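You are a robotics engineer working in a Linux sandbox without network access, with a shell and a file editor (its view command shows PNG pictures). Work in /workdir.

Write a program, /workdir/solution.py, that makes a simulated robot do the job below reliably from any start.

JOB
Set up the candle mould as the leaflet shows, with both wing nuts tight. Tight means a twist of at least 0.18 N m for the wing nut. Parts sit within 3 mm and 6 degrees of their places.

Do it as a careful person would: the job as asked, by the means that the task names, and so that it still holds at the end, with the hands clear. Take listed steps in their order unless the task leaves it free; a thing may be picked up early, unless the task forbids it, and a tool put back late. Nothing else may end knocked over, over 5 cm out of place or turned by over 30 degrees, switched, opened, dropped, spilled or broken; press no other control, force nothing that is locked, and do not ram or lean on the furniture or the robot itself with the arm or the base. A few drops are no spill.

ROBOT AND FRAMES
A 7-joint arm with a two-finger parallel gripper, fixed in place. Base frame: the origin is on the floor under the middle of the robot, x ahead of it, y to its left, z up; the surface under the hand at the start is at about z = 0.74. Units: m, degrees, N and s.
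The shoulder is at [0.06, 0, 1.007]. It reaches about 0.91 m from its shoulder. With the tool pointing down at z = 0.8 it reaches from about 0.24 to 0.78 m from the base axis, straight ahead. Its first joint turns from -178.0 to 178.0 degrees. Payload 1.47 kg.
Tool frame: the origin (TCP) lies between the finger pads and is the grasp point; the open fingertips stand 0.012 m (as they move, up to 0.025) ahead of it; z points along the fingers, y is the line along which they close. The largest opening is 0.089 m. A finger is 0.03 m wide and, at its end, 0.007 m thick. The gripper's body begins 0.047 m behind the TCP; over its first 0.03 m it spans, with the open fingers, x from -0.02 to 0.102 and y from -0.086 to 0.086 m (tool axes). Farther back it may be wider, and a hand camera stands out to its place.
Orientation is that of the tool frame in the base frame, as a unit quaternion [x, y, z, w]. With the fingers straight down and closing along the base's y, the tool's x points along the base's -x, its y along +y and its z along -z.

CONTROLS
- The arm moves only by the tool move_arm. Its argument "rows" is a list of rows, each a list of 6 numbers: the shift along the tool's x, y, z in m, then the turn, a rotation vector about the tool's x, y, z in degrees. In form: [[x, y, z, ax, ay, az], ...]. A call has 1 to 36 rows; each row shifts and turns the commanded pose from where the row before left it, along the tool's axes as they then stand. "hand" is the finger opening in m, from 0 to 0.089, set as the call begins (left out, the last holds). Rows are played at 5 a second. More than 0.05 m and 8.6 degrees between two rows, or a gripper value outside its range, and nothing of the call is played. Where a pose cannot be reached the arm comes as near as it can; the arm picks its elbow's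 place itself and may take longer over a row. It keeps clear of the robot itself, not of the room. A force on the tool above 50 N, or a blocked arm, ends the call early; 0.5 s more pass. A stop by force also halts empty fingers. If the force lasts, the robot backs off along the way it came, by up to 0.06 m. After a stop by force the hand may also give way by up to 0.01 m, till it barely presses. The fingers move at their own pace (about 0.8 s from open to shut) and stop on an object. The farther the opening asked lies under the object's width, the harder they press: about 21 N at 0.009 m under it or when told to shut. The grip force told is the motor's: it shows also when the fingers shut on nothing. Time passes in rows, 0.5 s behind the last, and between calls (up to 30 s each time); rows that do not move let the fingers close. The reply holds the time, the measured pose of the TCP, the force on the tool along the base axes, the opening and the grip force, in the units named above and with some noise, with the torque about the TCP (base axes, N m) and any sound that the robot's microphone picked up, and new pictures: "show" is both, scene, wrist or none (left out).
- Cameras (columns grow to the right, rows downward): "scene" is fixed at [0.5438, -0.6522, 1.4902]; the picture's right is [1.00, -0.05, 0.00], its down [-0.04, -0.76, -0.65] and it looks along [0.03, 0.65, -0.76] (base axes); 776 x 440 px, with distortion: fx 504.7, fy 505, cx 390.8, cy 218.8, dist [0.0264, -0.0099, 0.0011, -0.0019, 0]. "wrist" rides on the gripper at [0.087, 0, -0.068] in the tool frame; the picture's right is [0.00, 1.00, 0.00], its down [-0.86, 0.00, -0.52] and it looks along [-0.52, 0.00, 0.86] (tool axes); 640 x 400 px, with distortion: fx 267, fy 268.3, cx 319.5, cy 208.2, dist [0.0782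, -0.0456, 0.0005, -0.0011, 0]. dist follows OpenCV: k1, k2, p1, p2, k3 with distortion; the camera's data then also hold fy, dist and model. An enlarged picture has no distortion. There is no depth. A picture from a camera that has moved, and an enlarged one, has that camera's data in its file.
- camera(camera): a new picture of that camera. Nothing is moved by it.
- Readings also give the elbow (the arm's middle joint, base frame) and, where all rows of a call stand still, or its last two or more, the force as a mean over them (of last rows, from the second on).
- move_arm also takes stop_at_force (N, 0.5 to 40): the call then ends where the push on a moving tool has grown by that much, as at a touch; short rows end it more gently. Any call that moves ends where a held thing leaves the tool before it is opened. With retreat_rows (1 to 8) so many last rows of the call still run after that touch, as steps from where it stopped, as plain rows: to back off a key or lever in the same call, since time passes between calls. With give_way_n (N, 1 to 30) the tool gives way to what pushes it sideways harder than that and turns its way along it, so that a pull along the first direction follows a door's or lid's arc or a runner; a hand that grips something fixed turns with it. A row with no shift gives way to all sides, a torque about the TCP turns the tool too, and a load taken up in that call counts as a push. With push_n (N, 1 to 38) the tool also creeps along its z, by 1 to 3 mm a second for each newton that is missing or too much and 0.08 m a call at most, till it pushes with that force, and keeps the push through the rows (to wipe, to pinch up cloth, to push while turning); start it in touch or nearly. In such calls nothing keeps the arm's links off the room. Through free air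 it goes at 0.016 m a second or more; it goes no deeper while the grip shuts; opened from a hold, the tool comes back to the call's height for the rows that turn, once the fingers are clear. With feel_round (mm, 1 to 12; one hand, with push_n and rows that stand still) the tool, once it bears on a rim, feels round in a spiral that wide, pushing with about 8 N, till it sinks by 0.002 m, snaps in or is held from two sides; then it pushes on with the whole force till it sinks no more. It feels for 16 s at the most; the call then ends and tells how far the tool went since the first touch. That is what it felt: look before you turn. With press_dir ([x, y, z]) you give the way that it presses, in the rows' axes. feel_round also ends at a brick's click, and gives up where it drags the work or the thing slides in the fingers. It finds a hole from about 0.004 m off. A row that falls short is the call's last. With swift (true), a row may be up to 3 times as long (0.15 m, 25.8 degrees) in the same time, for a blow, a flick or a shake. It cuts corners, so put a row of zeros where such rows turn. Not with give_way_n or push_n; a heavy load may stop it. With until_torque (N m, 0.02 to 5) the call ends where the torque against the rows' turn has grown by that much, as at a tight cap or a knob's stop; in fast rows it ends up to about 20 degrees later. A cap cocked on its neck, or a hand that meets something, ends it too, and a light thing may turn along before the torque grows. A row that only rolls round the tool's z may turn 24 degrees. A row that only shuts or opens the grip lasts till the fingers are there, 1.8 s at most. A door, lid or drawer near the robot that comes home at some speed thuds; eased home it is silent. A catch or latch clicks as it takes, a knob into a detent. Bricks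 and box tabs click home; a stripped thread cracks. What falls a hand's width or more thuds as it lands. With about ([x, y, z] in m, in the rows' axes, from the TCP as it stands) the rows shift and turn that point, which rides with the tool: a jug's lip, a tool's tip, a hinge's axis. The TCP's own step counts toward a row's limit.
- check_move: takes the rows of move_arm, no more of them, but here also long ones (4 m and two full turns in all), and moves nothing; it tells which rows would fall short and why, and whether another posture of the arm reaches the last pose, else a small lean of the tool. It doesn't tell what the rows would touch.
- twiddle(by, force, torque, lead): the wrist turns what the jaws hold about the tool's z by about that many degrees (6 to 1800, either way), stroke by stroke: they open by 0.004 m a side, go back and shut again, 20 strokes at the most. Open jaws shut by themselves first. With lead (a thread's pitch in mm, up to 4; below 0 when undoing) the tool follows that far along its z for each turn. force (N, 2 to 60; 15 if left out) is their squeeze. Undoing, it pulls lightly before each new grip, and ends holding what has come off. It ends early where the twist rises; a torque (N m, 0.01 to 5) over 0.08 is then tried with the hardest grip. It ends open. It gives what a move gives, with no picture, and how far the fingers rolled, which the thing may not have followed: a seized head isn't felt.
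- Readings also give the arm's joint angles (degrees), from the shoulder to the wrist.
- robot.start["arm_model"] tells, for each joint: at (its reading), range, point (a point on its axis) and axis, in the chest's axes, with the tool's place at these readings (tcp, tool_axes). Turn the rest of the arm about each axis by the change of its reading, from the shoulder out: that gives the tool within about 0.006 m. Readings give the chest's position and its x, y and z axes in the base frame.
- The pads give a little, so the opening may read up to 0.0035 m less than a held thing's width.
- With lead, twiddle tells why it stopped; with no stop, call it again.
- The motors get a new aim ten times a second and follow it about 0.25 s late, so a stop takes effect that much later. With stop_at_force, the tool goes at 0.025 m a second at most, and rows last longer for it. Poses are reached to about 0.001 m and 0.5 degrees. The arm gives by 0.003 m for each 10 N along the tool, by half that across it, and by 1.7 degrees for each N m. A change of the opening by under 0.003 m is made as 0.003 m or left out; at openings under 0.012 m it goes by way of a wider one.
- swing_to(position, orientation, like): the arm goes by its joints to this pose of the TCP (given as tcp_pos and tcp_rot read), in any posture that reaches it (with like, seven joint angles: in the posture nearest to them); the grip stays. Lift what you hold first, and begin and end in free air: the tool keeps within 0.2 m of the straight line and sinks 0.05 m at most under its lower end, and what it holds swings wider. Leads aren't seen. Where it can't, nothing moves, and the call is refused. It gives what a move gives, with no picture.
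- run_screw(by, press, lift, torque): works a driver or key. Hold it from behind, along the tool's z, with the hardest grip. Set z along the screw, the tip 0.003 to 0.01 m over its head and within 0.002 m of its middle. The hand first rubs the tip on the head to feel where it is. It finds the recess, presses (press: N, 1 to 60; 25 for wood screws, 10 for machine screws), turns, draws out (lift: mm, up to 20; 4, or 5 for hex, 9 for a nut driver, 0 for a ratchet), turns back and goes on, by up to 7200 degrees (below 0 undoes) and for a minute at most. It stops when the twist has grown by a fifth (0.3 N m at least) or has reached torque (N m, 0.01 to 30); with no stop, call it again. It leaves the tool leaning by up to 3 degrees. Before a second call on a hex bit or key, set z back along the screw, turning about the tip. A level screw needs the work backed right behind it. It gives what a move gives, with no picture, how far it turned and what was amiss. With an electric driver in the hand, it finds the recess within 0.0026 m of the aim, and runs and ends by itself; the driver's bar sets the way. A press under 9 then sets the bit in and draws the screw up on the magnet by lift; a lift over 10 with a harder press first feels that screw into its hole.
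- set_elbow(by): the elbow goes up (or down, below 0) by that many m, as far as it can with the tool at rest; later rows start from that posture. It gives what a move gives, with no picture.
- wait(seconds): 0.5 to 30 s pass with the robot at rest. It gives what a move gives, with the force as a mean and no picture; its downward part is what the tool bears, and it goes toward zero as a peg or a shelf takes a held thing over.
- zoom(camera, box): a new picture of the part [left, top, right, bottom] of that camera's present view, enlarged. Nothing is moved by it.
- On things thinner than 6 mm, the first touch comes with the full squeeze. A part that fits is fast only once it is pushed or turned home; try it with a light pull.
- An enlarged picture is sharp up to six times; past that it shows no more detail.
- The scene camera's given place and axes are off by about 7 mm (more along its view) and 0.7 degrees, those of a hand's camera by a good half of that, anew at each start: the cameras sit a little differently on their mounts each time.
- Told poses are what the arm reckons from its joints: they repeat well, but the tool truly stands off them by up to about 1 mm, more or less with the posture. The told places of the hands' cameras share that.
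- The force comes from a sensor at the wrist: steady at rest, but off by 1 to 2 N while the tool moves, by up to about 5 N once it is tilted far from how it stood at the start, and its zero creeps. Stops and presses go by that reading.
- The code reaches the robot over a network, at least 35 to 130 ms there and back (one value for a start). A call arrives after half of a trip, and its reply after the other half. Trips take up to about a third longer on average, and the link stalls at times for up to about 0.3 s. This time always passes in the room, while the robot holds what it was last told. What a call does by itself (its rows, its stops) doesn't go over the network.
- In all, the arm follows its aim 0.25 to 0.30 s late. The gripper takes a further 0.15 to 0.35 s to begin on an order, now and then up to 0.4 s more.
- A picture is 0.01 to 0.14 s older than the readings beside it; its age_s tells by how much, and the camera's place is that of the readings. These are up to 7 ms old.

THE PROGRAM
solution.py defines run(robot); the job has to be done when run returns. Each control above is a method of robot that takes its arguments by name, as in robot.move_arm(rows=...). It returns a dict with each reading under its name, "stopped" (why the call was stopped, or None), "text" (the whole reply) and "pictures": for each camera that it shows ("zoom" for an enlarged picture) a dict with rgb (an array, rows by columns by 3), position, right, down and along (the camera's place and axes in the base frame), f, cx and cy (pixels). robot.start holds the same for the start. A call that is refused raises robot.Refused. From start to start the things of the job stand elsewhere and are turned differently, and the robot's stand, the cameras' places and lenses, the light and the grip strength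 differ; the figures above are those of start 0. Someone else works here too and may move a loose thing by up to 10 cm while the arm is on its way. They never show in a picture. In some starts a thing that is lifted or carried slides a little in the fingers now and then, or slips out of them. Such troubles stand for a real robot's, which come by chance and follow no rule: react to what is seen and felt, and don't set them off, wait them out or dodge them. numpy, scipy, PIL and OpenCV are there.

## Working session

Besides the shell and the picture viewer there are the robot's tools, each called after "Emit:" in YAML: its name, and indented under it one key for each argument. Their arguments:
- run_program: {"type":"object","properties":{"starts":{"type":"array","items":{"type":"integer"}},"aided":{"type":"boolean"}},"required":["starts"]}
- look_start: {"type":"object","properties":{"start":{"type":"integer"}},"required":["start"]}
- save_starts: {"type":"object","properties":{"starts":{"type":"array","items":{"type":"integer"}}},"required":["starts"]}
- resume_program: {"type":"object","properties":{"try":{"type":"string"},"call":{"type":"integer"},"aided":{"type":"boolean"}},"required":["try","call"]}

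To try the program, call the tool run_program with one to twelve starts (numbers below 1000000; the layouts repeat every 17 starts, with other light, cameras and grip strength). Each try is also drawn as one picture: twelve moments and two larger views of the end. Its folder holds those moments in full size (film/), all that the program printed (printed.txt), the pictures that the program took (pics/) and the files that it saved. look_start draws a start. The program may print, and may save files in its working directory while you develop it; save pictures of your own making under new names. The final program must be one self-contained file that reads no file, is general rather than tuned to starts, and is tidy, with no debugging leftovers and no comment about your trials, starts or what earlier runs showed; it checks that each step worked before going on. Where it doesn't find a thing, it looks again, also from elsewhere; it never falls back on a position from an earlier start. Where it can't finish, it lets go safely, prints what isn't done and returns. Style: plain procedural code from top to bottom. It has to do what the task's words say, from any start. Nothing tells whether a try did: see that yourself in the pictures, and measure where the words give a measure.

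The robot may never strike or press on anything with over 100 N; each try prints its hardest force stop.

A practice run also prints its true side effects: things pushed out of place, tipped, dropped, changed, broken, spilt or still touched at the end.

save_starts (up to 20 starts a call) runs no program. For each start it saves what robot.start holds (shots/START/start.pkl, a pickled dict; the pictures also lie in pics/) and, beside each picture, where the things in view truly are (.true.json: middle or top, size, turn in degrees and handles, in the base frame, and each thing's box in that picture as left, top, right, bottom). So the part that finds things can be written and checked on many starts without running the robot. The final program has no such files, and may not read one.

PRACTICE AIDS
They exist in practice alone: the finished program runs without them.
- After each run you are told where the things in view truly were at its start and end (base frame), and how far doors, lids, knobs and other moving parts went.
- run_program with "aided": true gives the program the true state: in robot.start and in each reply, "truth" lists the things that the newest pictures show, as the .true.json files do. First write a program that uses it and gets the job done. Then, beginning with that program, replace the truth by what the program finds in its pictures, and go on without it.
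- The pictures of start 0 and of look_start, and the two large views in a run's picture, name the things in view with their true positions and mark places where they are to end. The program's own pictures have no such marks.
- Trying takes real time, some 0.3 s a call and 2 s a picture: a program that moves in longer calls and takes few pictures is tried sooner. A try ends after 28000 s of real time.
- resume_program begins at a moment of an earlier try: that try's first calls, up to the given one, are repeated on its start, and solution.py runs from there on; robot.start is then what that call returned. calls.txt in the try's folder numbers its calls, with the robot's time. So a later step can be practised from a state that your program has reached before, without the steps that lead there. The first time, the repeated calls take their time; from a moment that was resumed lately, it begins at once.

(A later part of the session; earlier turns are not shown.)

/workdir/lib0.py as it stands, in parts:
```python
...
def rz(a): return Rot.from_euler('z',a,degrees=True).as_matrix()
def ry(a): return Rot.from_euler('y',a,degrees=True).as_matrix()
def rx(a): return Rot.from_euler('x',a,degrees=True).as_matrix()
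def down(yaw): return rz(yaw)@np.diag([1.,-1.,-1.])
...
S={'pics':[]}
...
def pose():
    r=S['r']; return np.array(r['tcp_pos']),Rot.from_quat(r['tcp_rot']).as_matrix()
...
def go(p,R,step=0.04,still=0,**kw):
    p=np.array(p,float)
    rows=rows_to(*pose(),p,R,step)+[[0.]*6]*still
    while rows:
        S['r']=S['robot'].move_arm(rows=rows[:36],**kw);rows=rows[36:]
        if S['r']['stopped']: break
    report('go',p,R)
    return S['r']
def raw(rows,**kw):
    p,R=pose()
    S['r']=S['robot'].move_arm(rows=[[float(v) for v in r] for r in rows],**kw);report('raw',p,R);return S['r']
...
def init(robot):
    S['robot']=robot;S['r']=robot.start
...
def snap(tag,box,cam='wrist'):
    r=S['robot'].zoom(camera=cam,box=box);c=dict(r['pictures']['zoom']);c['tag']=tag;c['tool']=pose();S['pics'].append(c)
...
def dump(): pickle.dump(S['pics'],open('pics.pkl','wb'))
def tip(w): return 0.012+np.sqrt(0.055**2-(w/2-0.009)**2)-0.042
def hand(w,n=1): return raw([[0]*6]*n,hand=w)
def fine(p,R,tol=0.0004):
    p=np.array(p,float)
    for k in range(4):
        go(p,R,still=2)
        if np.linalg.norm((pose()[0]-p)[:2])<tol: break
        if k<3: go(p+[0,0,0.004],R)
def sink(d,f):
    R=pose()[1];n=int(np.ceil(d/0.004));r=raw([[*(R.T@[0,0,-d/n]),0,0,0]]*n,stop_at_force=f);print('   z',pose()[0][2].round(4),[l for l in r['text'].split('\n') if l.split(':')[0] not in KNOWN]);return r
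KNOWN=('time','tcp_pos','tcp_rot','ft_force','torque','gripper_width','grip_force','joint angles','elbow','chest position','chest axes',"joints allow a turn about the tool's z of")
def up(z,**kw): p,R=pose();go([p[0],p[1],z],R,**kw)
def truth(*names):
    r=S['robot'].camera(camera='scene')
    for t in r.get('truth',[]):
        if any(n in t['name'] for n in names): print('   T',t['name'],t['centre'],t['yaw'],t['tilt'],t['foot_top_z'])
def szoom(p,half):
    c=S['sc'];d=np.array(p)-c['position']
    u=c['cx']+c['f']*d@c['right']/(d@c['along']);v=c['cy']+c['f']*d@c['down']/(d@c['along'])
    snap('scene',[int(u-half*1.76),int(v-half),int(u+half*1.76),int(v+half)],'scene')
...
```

View /workdir/pics/m.png

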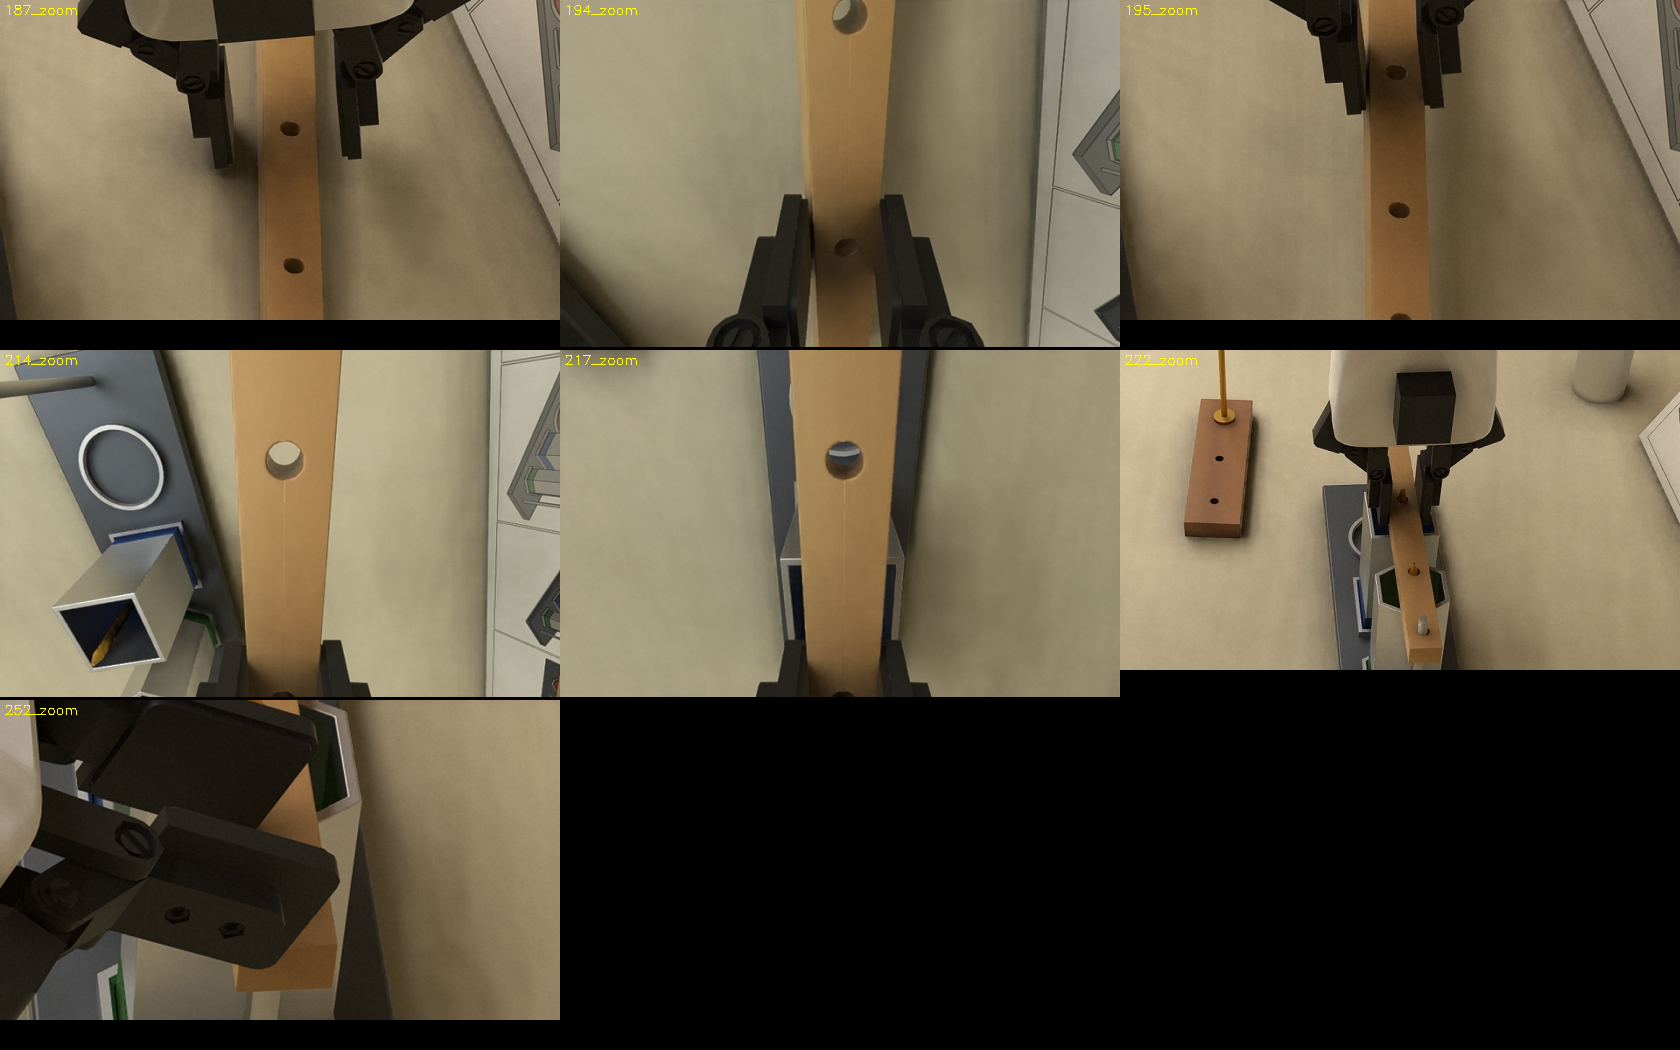

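```bash
cd /workdir
cat lib0.py > solution.py; cat >> solution.py <<'E'
def run(robot):
    init(robot);S['sc']=robot.camera(camera='scene')['pictures']['scene']
    go([0.5,-0.35,1.0],down(0))
    for w,a in ((0.089,0),(0.048,0),(0.02,0),(0.048,20),(0.048,-20)):
        R=down(0)@ry(-a);go([0.45,-0.36,0.785],R,hand=w);sink(0.04,2.5);print('TOUCH',w,a,R[:,2],pose()[0][2]-0.74,tip(w)*np.cos(np.radians(a))+0.015*abs(np.sin(np.radians(a))));up(0.785)
    a=np.radians(20);u,v=0.006,0.009
    xt=np.array([0,-np.sin(a),np.cos(a)]);zt=np.array([0,-np.cos(a),-np.sin(a)]);G=np.array([xt,np.cross(zt,xt),zt]).T
    g=np.array([0,0,0.012])-G@[0.015-v,0,tip(0.04)-u]
    Rn=rz(125)@rx(90);pn=np.array([0.551,-0.3032,0.748])-Rn@[0,0,0.01]
    p,R=pn+Rn@g,Rn@G
    up(0.85);go([*p[:2],0.85],R,hand=0.05);fine(p+[0,0,0.006],R);sink(0.012,2.5);print('nominal',p)
    hand(0.028);hand(0.028,2);g=Rn.T@(pose()[0]-pn);up(0.96);snap('held',[240,220,400,320]);truth('nut')
    Rn=rz(90+45);pn=np.array([0.6547,-0.1182,0.879]);p,R=pn+Rn@g,Rn@G
    go(p+[0,0,0.06],R);fine(p+[0,0,0.004],R);snap('over',[240,220,400,320]);truth('nut')
    sink(0.010,5);truth('nut');szoom(pn,20);hand(0.052);truth('nut')
    p,R=pose();go(p-0.04*R[:,2]+[0,0,0.03],R)
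    go([0.62,-0.14,0.97],down(45));truth('nut')
    go([0.655,-0.1178,0.96],down(45))
    dump()
E
tail -1 runs/012_start0/calls.txt
```

```text
225 263.5 s move_arm
```

Emit:
resume_program:
  try: "012_start0"
  call: 225
  aided: true

```text
start 0: the program ran to its end; ended at 319 s after 43 calls; force stops 0; side effects: none; picture: runs/013_start0/film.png
truly, at the start (base frame, m): round seal middle [0.644, -0.338, 0.752], turned -49.0 degrees; round mould tube middle [0.863, 0.264, 0.78], turned -135.0 degrees; wick pin middle [0.536, 0.219, 0.797], turned 85.0 degrees; square seal middle [0.481, -0.086, 0.752], turned -27.0 degrees; square mould tube middle [0.599, 0.434, 0.78], turned 152.0 degrees; wick pin middle [0.531, 0.17, 0.797], turned 85.0 degrees; six-sided seal middle [0.705, -0.207, 0.752], turned 88.0 degrees; six-sided mould tube middle [0.673, 0.188, 0.78], turned 22.0 degrees; wick pin middle [0.527, 0.12, 0.797], turned 85.0 degrees; wick bridge middle [0.812, 0.023, 0.747], turned -100.0 degrees; wing nut middle [0.551, -0.304, 0.748], turned 125.0 degrees; wing nut middle [0.514, -0.195, 0.748], turned 124.0 degrees; mould base middle [0.655, 0.0, 0.81], turned -90.0 degrees; pin block middle [0.531, 0.17, 0.748], turned -95.0 degrees
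truly, at the end (base frame, m): round seal middle [0.644, -0.338, 0.752], turned -49.0 degrees; round mould tube middle [0.863, 0.264, 0.78], turned -135.0 degrees; wick pin middle [0.536, 0.219, 0.797], turned 84.0 degrees; square seal middle [0.655, 0.0, 0.768], turned 0.0 degrees; square mould tube middle [0.655, 0.001, 0.811], turned -179.0 degrees; wick pin middle [0.655, 0.001, 0.821], turned 90.0 degrees; six-sided seal middle [0.655, -0.068, 0.768], turned 90.0 degrees; six-sided mould tube middle [0.656, -0.068, 0.811], turned 30.0 degrees; wick pin middle [0.655, -0.068, 0.821], turned 89.0 degrees; wick bridge middle [0.655, 0.0, 0.858], turned -90.0 degrees; wing nut middle [0.655, -0.119, 0.881], turned 135.0 degrees; wing nut middle [0.548, -0.238, 0.748], turned 129.0 degrees; mould base middle [0.655, 0.0, 0.81], turned -90.0 degrees; leaflet middle [0.998, -0.007, 0.873], turned -85.0 degrees; pin block middle [0.531, 0.169, 0.748], turned -96.0 degrees
n the row's line, as far along as the tool got"]
nominal [ 0.55303163 -0.30177744  0.76686207]
raw [ 0.5532 -0.302   0.7663] err [0.7 0.2 1.6] [0. 0. 0.] None [0.2, 0.7, 2.4] 0.04 20.4 [-24, 42, -1, 89, -19, 59, -49] [  0.543 -65.076]
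raw [ 0.5539 -0.3018  0.7679] err [ 0.  -0.1  0. ] [0. 0. 0.] None [0.2, 0.6, 2.4] 0.04 21.2 [-24, 42, -1, 89, -19, 59, -49] [  0.543 -65.085]
go [ 0.5539 -0.3019  0.96  ] err [-1.3 -0.4 -1.7] [-0.03  0.11 -0.01] None [0.0, -0.2, -0.4] 0.04 20.8 [-24, 30, 0, 77, -17, 83, -56] [  0.576 -65.171]
   T wing nut [0.55, -0.305, 0.939] 125.0 90 [0.93, 0.947]
   T wing nut [0.548, -0.238, 0.748] 129.0 90 [0.734, 0.761]
go [ 0.6411 -0.1327  0.9521] err [ 0.9 -0.5  0.8] [-0.08 -0.58 -0.29] None [0.1, 0.0, 0.0] 0.04 20.7 [-52, 22, 22, 112, 78, 60, -129] [  0.474 -28.257]
go [ 0.6411 -0.1327  0.8961] err [-1.5  0.4 -0.8] [-0.09  0.07  0.18] None [0.2, 0.1, 0.0] 0.04 20.8 [-51, 29, 22, 112, 79, 58, -135] [  0.48  -28.865]
go [ 0.6411 -0.1327  0.9001] err [ 1.1 -0.7  0.8] [0.42 0.11 0.11] None [0.2, 0.0, -0.1] 0.04 21.0 [-51, 29, 22, 111, 78, 58, -134] [  0.482 -28.186]
go [ 0.6411 -0.1327  0.8961] err [-0.2  0.3 -0.9] [-0.12  0.16  0.2 ] None [0.3, 0.1, 0.1] 0.04 20.9 [-50, 29, 22, 112, 78, 58, -135] [  0.481 -28.946]
   T wing nut [0.655, -0.119, 0.892] 135.0 0 [0.882, 0.903]
   T wing nut [0.548, -0.238, 0.748] 129.0 90 [0.734, 0.761]
raw [ 0.6409 -0.1324  0.8952] err [ 0.2  0.  -9.6] [0. 0. 0.] None [0.1, -0.1, 0.0] 0.04 21.1 [-50, 30, 21, 111, 79, 57, -136] [  0.483 -28.942]
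   z 0.8856 []
   T wing nut [0.655, -0.119, 0.883] 135.0 0 [0.872, 0.893]
   T wing nut [0.548, -0.238, 0.748] 129.0 90 [0.734, 0.761]
raw [ 0.6411 -0.1324  0.8856] err [-0.2  0.  -0.2] [ 0.05 -0.01 -0.3 ] None [0.1, 0.1, 0.5] 0.0515 0.2 [-50, 30, 21, 112, 79, 57, -136] [  0.482 -28.605]
   T wing nut [0.655, -0.119, 0.881] 135.0 0 [0.871, 0.891]
   T wing nut [0.548, -0.238, 0.748] 129.0 90 [0.734, 0.761]
go [ 0.6143 -0.1589  0.9292] err [-0.9  0.3 -1. ] [ 0.04  0.09 -0.12] None [0.1, 0.2, -0.1] 0.0515 0.0 [-54, 23, 20, 114, 76, 63, -132] [  0.467 -31.587]
go [ 0.62 -0.14  0.97] err [0.2 0.2 0.8] [-0.15  0.06  0.13] None [0.0, 0.1, 0.0] 0.0515 0.1 [-22, 21, 9, 89, -4, 70, -56] [  0.544 -59.146]
   T wing nut [0.655, -0.119, 0.881] 135.0 0 [0.871, 0.891]
   T wing nut [0.548, -0.238, 0.748] 129.0 90 [0.734, 0.761]
go [ 0.655  -0.1178  0.96  ] err [ 0.7 -0.3  0.6] [-0.15  0.06  0.03] None [0.2, 0.0, 0.1] 0.0515 0.1 [-18, 27, 10, 80, -5, 71, -53] [  0.568 -56.242]
```

```bash
cd /workdir; grep TOUCH runs/013_start0/printed.txt; tail -1 runs/013_start0/calls.txt; cat lib0.py > solution.py; cat >> solution.py <<'E'
def run(robot):
    init(robot);S['sc']=robot.camera(camera='scene')['pictures']['scene']
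    c=np.array([0.6547,-0.1182,0.871+0.004+tip(0.04)])
    fine(c,down(45))
    for k in range(16):
        hand(0.028)
        r=raw([[0,0,0,0,0,12]]*15,until_torque=0.1);print('TQ',k,r['torque'],r['time'],[l for l in r['text'].split('\n') if l.split(':')[0] not in KNOWN])
        if r['stopped']: break
        hand(0.052);raw([[0,0,0.0005,0,0,0]]+[[0,0,0,0,0,-22.5]]*8)
        if k%4==3: truth('nut')
    truth('nut','base')
    for k in range(12):
        r=raw([[0,0,0,0,0,2]]*2+[[0]*6]*3);print('TQ',k,r['torque'],Rot.from_matrix(pose()[1]).as_euler('ZYX',degrees=True)[0].round(1),[l for l in r['text'].split('\n') if l.split(':')[0] not in KNOWN])
        if abs(r['torque'][2])>0.3: break
    truth('nut','base','bridge');snap('tight',[240,220,400,320]);dump()
E
```

```text
TOUCH 0.089 0 [ 0.  0. -1.] 0.012299999999999978 0.012008927622589934
TOUCH 0.048 0 [ 0.  0. -1.] 0.02310000000000001 0.022915026221291802
TOUCH 0.02 0 [ 0.  0. -1.] 0.025399999999999978 0.024990908339470076
TOUCH 0.048 20 [-0.34202014  0.         -0.93969262] 0.026800000000000046 0.02666338319514854
TOUCH 0.048 -20 [ 0.34202014  0.         -0.93969262] 0.026900000000000035 0.02666338319514854
268 318.7 s move_arm
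```

Emit:
resume_program:
  try: "013_start0"
  call: 268
  aided: true

```text
start 0: the program ran to its end; ended at 482 s after 78 calls; force stops 0; side effects: none; picture: runs/014_start0/film.png
truly, at the start (base frame, m): round seal middle [0.644, -0.338, 0.752], turned -49.0 degrees; round mould tube middle [0.863, 0.264, 0.78], turned -135.0 degrees; wick pin middle [0.536, 0.219, 0.797], turned 85.0 degrees; square seal middle [0.481, -0.086, 0.752], turned -27.0 degrees; square mould tube middle [0.599, 0.434, 0.78], turned 152.0 degrees; wick pin middle [0.531, 0.17, 0.797], turned 85.0 degrees; six-sided seal middle [0.705, -0.207, 0.752], turned 88.0 degrees; six-sided mould tube middle [0.673, 0.188, 0.78], turned 22.0 degrees; wick pin middle [0.527, 0.12, 0.797], turned 85.0 degrees; wick bridge middle [0.812, 0.023, 0.747], turned -100.0 degrees; wing nut middle [0.551, -0.304, 0.748], turned 125.0 degrees; wing nut middle [0.514, -0.195, 0.748], turned 124.0 degrees; mould base middle [0.655, 0.0, 0.81], turned -90.0 degrees; pin block middle [0.531, 0.17, 0.748], turned -95.0 degrees
truly, at the end (base frame, m): round seal middle [0.644, -0.338, 0.752], turned -49.0 degrees; round mould tube middle [0.863, 0.264, 0.78], turned -135.0 degrees; wick pin middle [0.536, 0.219, 0.797], turned 84.0 degrees; square seal middle [0.655, 0.0, 0.768], turned 0.0 degrees; square mould tube middle [0.655, 0.001, 0.811], turned -179.0 degrees; wick pin middle [0.655, 0.0, 0.821], turned 90.0 degrees; six-sided seal middle [0.655, -0.068, 0.767], turned 90.0 degrees; six-sided mould tube middle [0.656, -0.068, 0.811], turned 30.0 degrees; wick pin middle [0.655, -0.068, 0.821], turned 89.0 degrees; wick bridge middle [0.656, 0.0, 0.863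], turned -90.0 degrees; wing nut middle [0.655, -0.119, 0.874], turned -126.0 degrees; wing nut middle [0.548, -0.238, 0.748], turned 129.0 degrees; mould base middle [0.655, 0.0, 0.81], turned -90.0 degrees; pin block middle [0.531, 0.169, 0.748], turned -96.0 degrees; leaflet middle [0.998, -0.007, 0.873], turned -85.0 degrees
 0.1 -0.1] [ 0.05  0.1  -3.64] None [-0.1, 0.0, 0.0] 0.04 20.6 [-2, 30, -11, 88, 6, 62, 44] [ 0.548 47.898]
TQ 2 [0.0, 0.02, 0.28] -59.1 ['mean force: [-0.16, -0.14, 0.02]']
raw [ 0.6545 -0.1175  0.8933] err [0.  0.1 0. ] [-0.07 -0.1  -4.11] None [0.1, -0.2, 0.1] 0.04 21.0 [-1, 30, -12, 88, 6, 62, 48] [ 0.547 52.014]
TQ 3 [0.02, 0.02, 0.26] -63.2 ['mean force: [0.15, -0.06, -0.03]']
raw [ 0.6545 -0.1174  0.8933] err [0.  0.2 0. ] [ 0.09 -0.06 -3.97] None [0.2, 0.0, 0.1] 0.04 21.3 [-1, 30, -12, 88, 7, 62, 51] [ 0.547 56.005]
TQ 4 [-0.02, 0.03, 0.26] -67.2 ['mean force: [0.1, -0.02, 0.04]']
raw [ 0.6545 -0.1172  0.8933] err [ 0.3 -0.6  0. ] [ 0.06  0.09 -3.88] None [0.3, 0.2, 0.2] 0.04 20.9 [0, 30, -13, 87, 7, 62, 55] [ 0.548 59.833]
TQ 5 [0.0, 0.03, 0.21] -71.0 ['mean force: [0.53, 0.26, 0.09]']
raw [ 0.6548 -0.1178  0.8933] err [0. 0. 0.] [-0.01  0.   -4.01] None [0.2, 0.0, -0.1] 0.0397 20.6 [0, 30, -14, 87, 8, 62, 59] [ 0.548 63.844]
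TQ 6 [-0.01, -0.01, 0.13] -75.0 ['mean force: [0.22, 0.05, -0.06]']
raw [ 0.6548 -0.1178  0.8933] err [0.  0.4 0. ] [-0.01  0.   -4.4 ] None [0.1, 0.3, 0.0] 0.0391 21.0 [0, 31, -14, 87, 8, 62, 63] [ 0.548 68.284]
TQ 7 [0.0, 0.05, 0.07] -79.4 ['mean force: [0.03, 0.12, 0.09]']
raw [ 0.6548 -0.1174  0.8933] err [ 0.1 -0.5  0.1] [-0.01  0.   -3.9 ] None [0.5, -0.4, 0.2] 0.0384 19.3 [0, 31, -15, 87, 8, 62, 66] [ 0.548 72.143]
TQ 8 [-0.02, 0.0, 0.01] -83.4 ['mean force: [0.53, -0.16, 0.15]']
raw [ 0.6549 -0.1179  0.8934] err [-0.4  0.1  0.2] [ 0.01 -0.32 -3.89] stopped in row 5: the held thing left the tool; the commanded pose is now the measured one [2.7, 0.2, 0.1] 0.0279 1.9 [1, 30, -16, 88, 9, 62, 70] [ 0.546 76.037]
TQ 9 [-0.01, -0.01, -0.02] -87.2 ['mean force: [1.76, 0.39, 0.06]', 'stopped in row 5: the held thing left the tool; the commanded pose is now the measured one']
raw [ 0.6545 -0.1178  0.8936] err [ 0.   0.3 -0.2] [ 0.08  0.09 -3.89] None [0.1, 0.0, 0.0] 0.0276 0.1 [1, 30, -16, 88, 9, 62, 74] [ 0.547 79.954]
TQ 10 [-0.01, 0.02, 0.0] -91.1 ['mean force: [0.08, 0.01, -0.05]']
raw [ 0.6545 -0.1175  0.8934] err [0.1 0.  0.2] [ 0.    0.01 -4.06] None [0.2, 0.1, 0.2] 0.0276 0.1 [2, 31, -17, 88, 10, 62, 77] [ 0.547 84.012]
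TQ 11 [-0.01, 0.04, 0.0] -95.2 ['mean force: [0.2, -0.01, 0.03]']
   T wick bridge [0.656, 0.0, 0.863] -90.0 3 [0.849, 0.877]
   T wing nut [0.655, -0.119, 0.874] -126.0 0 [0.864, 0.884]
   T wing nut [0.548, -0.238, 0.748] 129.0 90 [0.734, 0.761]
   T mould base [0.655, 0.0, 0.81] -90.0 0 [0.74, 0.879]
```

```bash
cd /workdir; ls; cat lib0.py
```

```text
dims.json
lib0.py
m1.py
m2.py
measure.py
mont.py
pics
runs
sheet.py
shots
solution.py
start0
vis0.py
import numpy as np, cv2, pickle
from scipy.spatial.transform import Rotation as Rot
def rz(a): return Rot.from_euler('z',a,degrees=True).as_matrix()
def ry(a): return Rot.from_euler('y',a,degrees=True).as_matrix()
def rx(a): return Rot.from_euler('x',a,degrees=True).as_matrix()
def down(yaw): return rz(yaw)@np.diag([1.,-1.,-1.])
def unit(v): return v/max(np.linalg.norm(v),1e-12)
S={'pics':[]}
SH=np.array([0.06,0,1.007])
def pose():
    r=S['r']; return np.array(r['tcp_pos']),Rot.from_quat(r['tcp_rot']).as_matrix()
def wrist(p,R):
    z=R[:,2];d=p-SH;side=unit(np.cross([0,0,1.],d));n=unit(np.cross(z,side))
    return np.linalg.norm(d-0.247*z-0.076*n),np.degrees(np.arctan2(n@R[:,1]*-1,n@R[:,0]))
def rows_to(p0,R0,p,R,step=0.04,turn=7.5):
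    ax=np.cross(R0[:,2],R[:,2]);sw=unit(ax)*np.arctan2(np.linalg.norm(ax),R0[:,2]@R[:,2])
    R1=Rot.from_rotvec(sw).as_matrix()@R0;D=R1.T@R;tw=np.degrees(np.arctan2(D[1,0],D[0,0]))
    r0=wrist(p0,R0)[1];r1=r0+(wrist(p,R1)[1]-r0+180)%360-180
    tw+=360*np.round((wrist(p,R)[1]-r1-tw)/360)
    n=int(max(1,np.ceil(np.linalg.norm(p-p0)/step),np.ceil(np.hypot(np.degrees(np.linalg.norm(sw)),tw)/turn)))
    rows=[];Rc=R0
    for i in range(1,n+1):
        Rn=Rot.from_rotvec(sw*i/n).as_matrix()@R0@rz(tw*i/n)
        rows.append([float(v) for v in (*(Rc.T@(p-p0)/n),*Rot.from_matrix(Rc.T@Rn).as_rotvec(degrees=True))]);Rc=Rn
    return rows
def report(tag,p,R):
    q,Q=pose();r=S['r']
    print(tag,np.round(p,4),'err',((q-p)*1e3).round(1),np.degrees(Rot.from_matrix(Q@R.T).as_rotvec()).round(2),r['stopped'],r['ft_force'],r['gripper_width'],r['grip_force'],[int(a) for a in r['joint angles']],np.round(wrist(q,Q),3))
def go(p,R,step=0.04,still=0,**kw):
    p=np.array(p,float)
    rows=rows_to(*pose(),p,R,step)+[[0.]*6]*still
    while rows:
        S['r']=S['robot'].move_arm(rows=rows[:36],**kw);rows=rows[36:]
        if S['r']['stopped']: break
    report('go',p,R)
    return S['r']
def raw(rows,**kw):
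    p,R=pose()
    S['r']=S['robot'].move_arm(rows=[[float(v) for v in r] for r in rows],**kw);report('raw',p,R);return S['r']
def swing(p,R,like=None):
    kw={} if like is None else dict(like=like)
    S['r']=S['robot'].swing_to(position=[float(v) for v in p],orientation=[float(v) for v in Rot.from_matrix(R).as_quat()],**kw)
    report('swing',np.array(p),R)
def init(robot):
    S['robot']=robot;S['r']=robot.start
CAMP=np.array([0.087,0,-0.068]);CAMA=np.array([-0.52,0,0.855])
def snap(tag,box,cam='wrist'):
    r=S['robot'].zoom(camera=cam,box=box);c=dict(r['pictures']['zoom']);c['tag']=tag;c['tool']=pose();S['pics'].append(c)
def view(t,R,d):
    t=np.array(t,float)
    go(t-R@(CAMP+CAMA*d),R,still=2)
def dump(): pickle.dump(S['pics'],open('pics.pkl','wb'))
def tip(w): return 0.012+np.sqrt(0.055**2-(w/2-0.009)**2)-0.042
def hand(w,n=1): return raw([[0]*6]*n,hand=w)
def fine(p,R,tol=0.0004):
    p=np.array(p,float)
    for k in range(4):
        go(p,R,still=2)
        if np.linalg.norm((pose()[0]-p)[:2])<tol: break
        if k<3: go(p+[0,0,0.004],R)
def sink(d,f):
    R=pose()[1];n=int(np.ceil(d/0.004));r=raw([[*(R.T@[0,0,-d/n]),0,0,0]]*n,stop_at_force=f);print('   z',pose()[0][2].round(4),[l for l in r['text'].split('\n') if l.split(':')[0] not in KNOWN]);return r
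KNOWN=('time','tcp_pos','tcp_rot','ft_force','torque','gripper_width','grip_force','joint angles','elbow','chest position','chest axes',"joints allow a turn about the tool's z of")
def up(z,**kw): p,R=pose();go([p[0],p[1],z],R,**kw)
def truth(*names):
    r=S['robot'].camera(camera='scene')
    for t in r.get('truth',[]):
        if any(n in t['name'] for n in names): print('   T',t['name'],t['centre'],t['yaw'],t['tilt'],t['foot_top_z'])
def szoom(p,half):
    c=S['sc'];d=np.array(p)-c['position']
    u=c['cx']+c['f']*d@c['right']/(d@c['along']);v=c['cy']+c['f']*d@c['down']/(d@c['along'])
    snap('scene',[int(u-half*1.76),int(v-half),int(u+half*1.76),int(v+half)],'scene')
np.set_printoptions(suppress=True)
```

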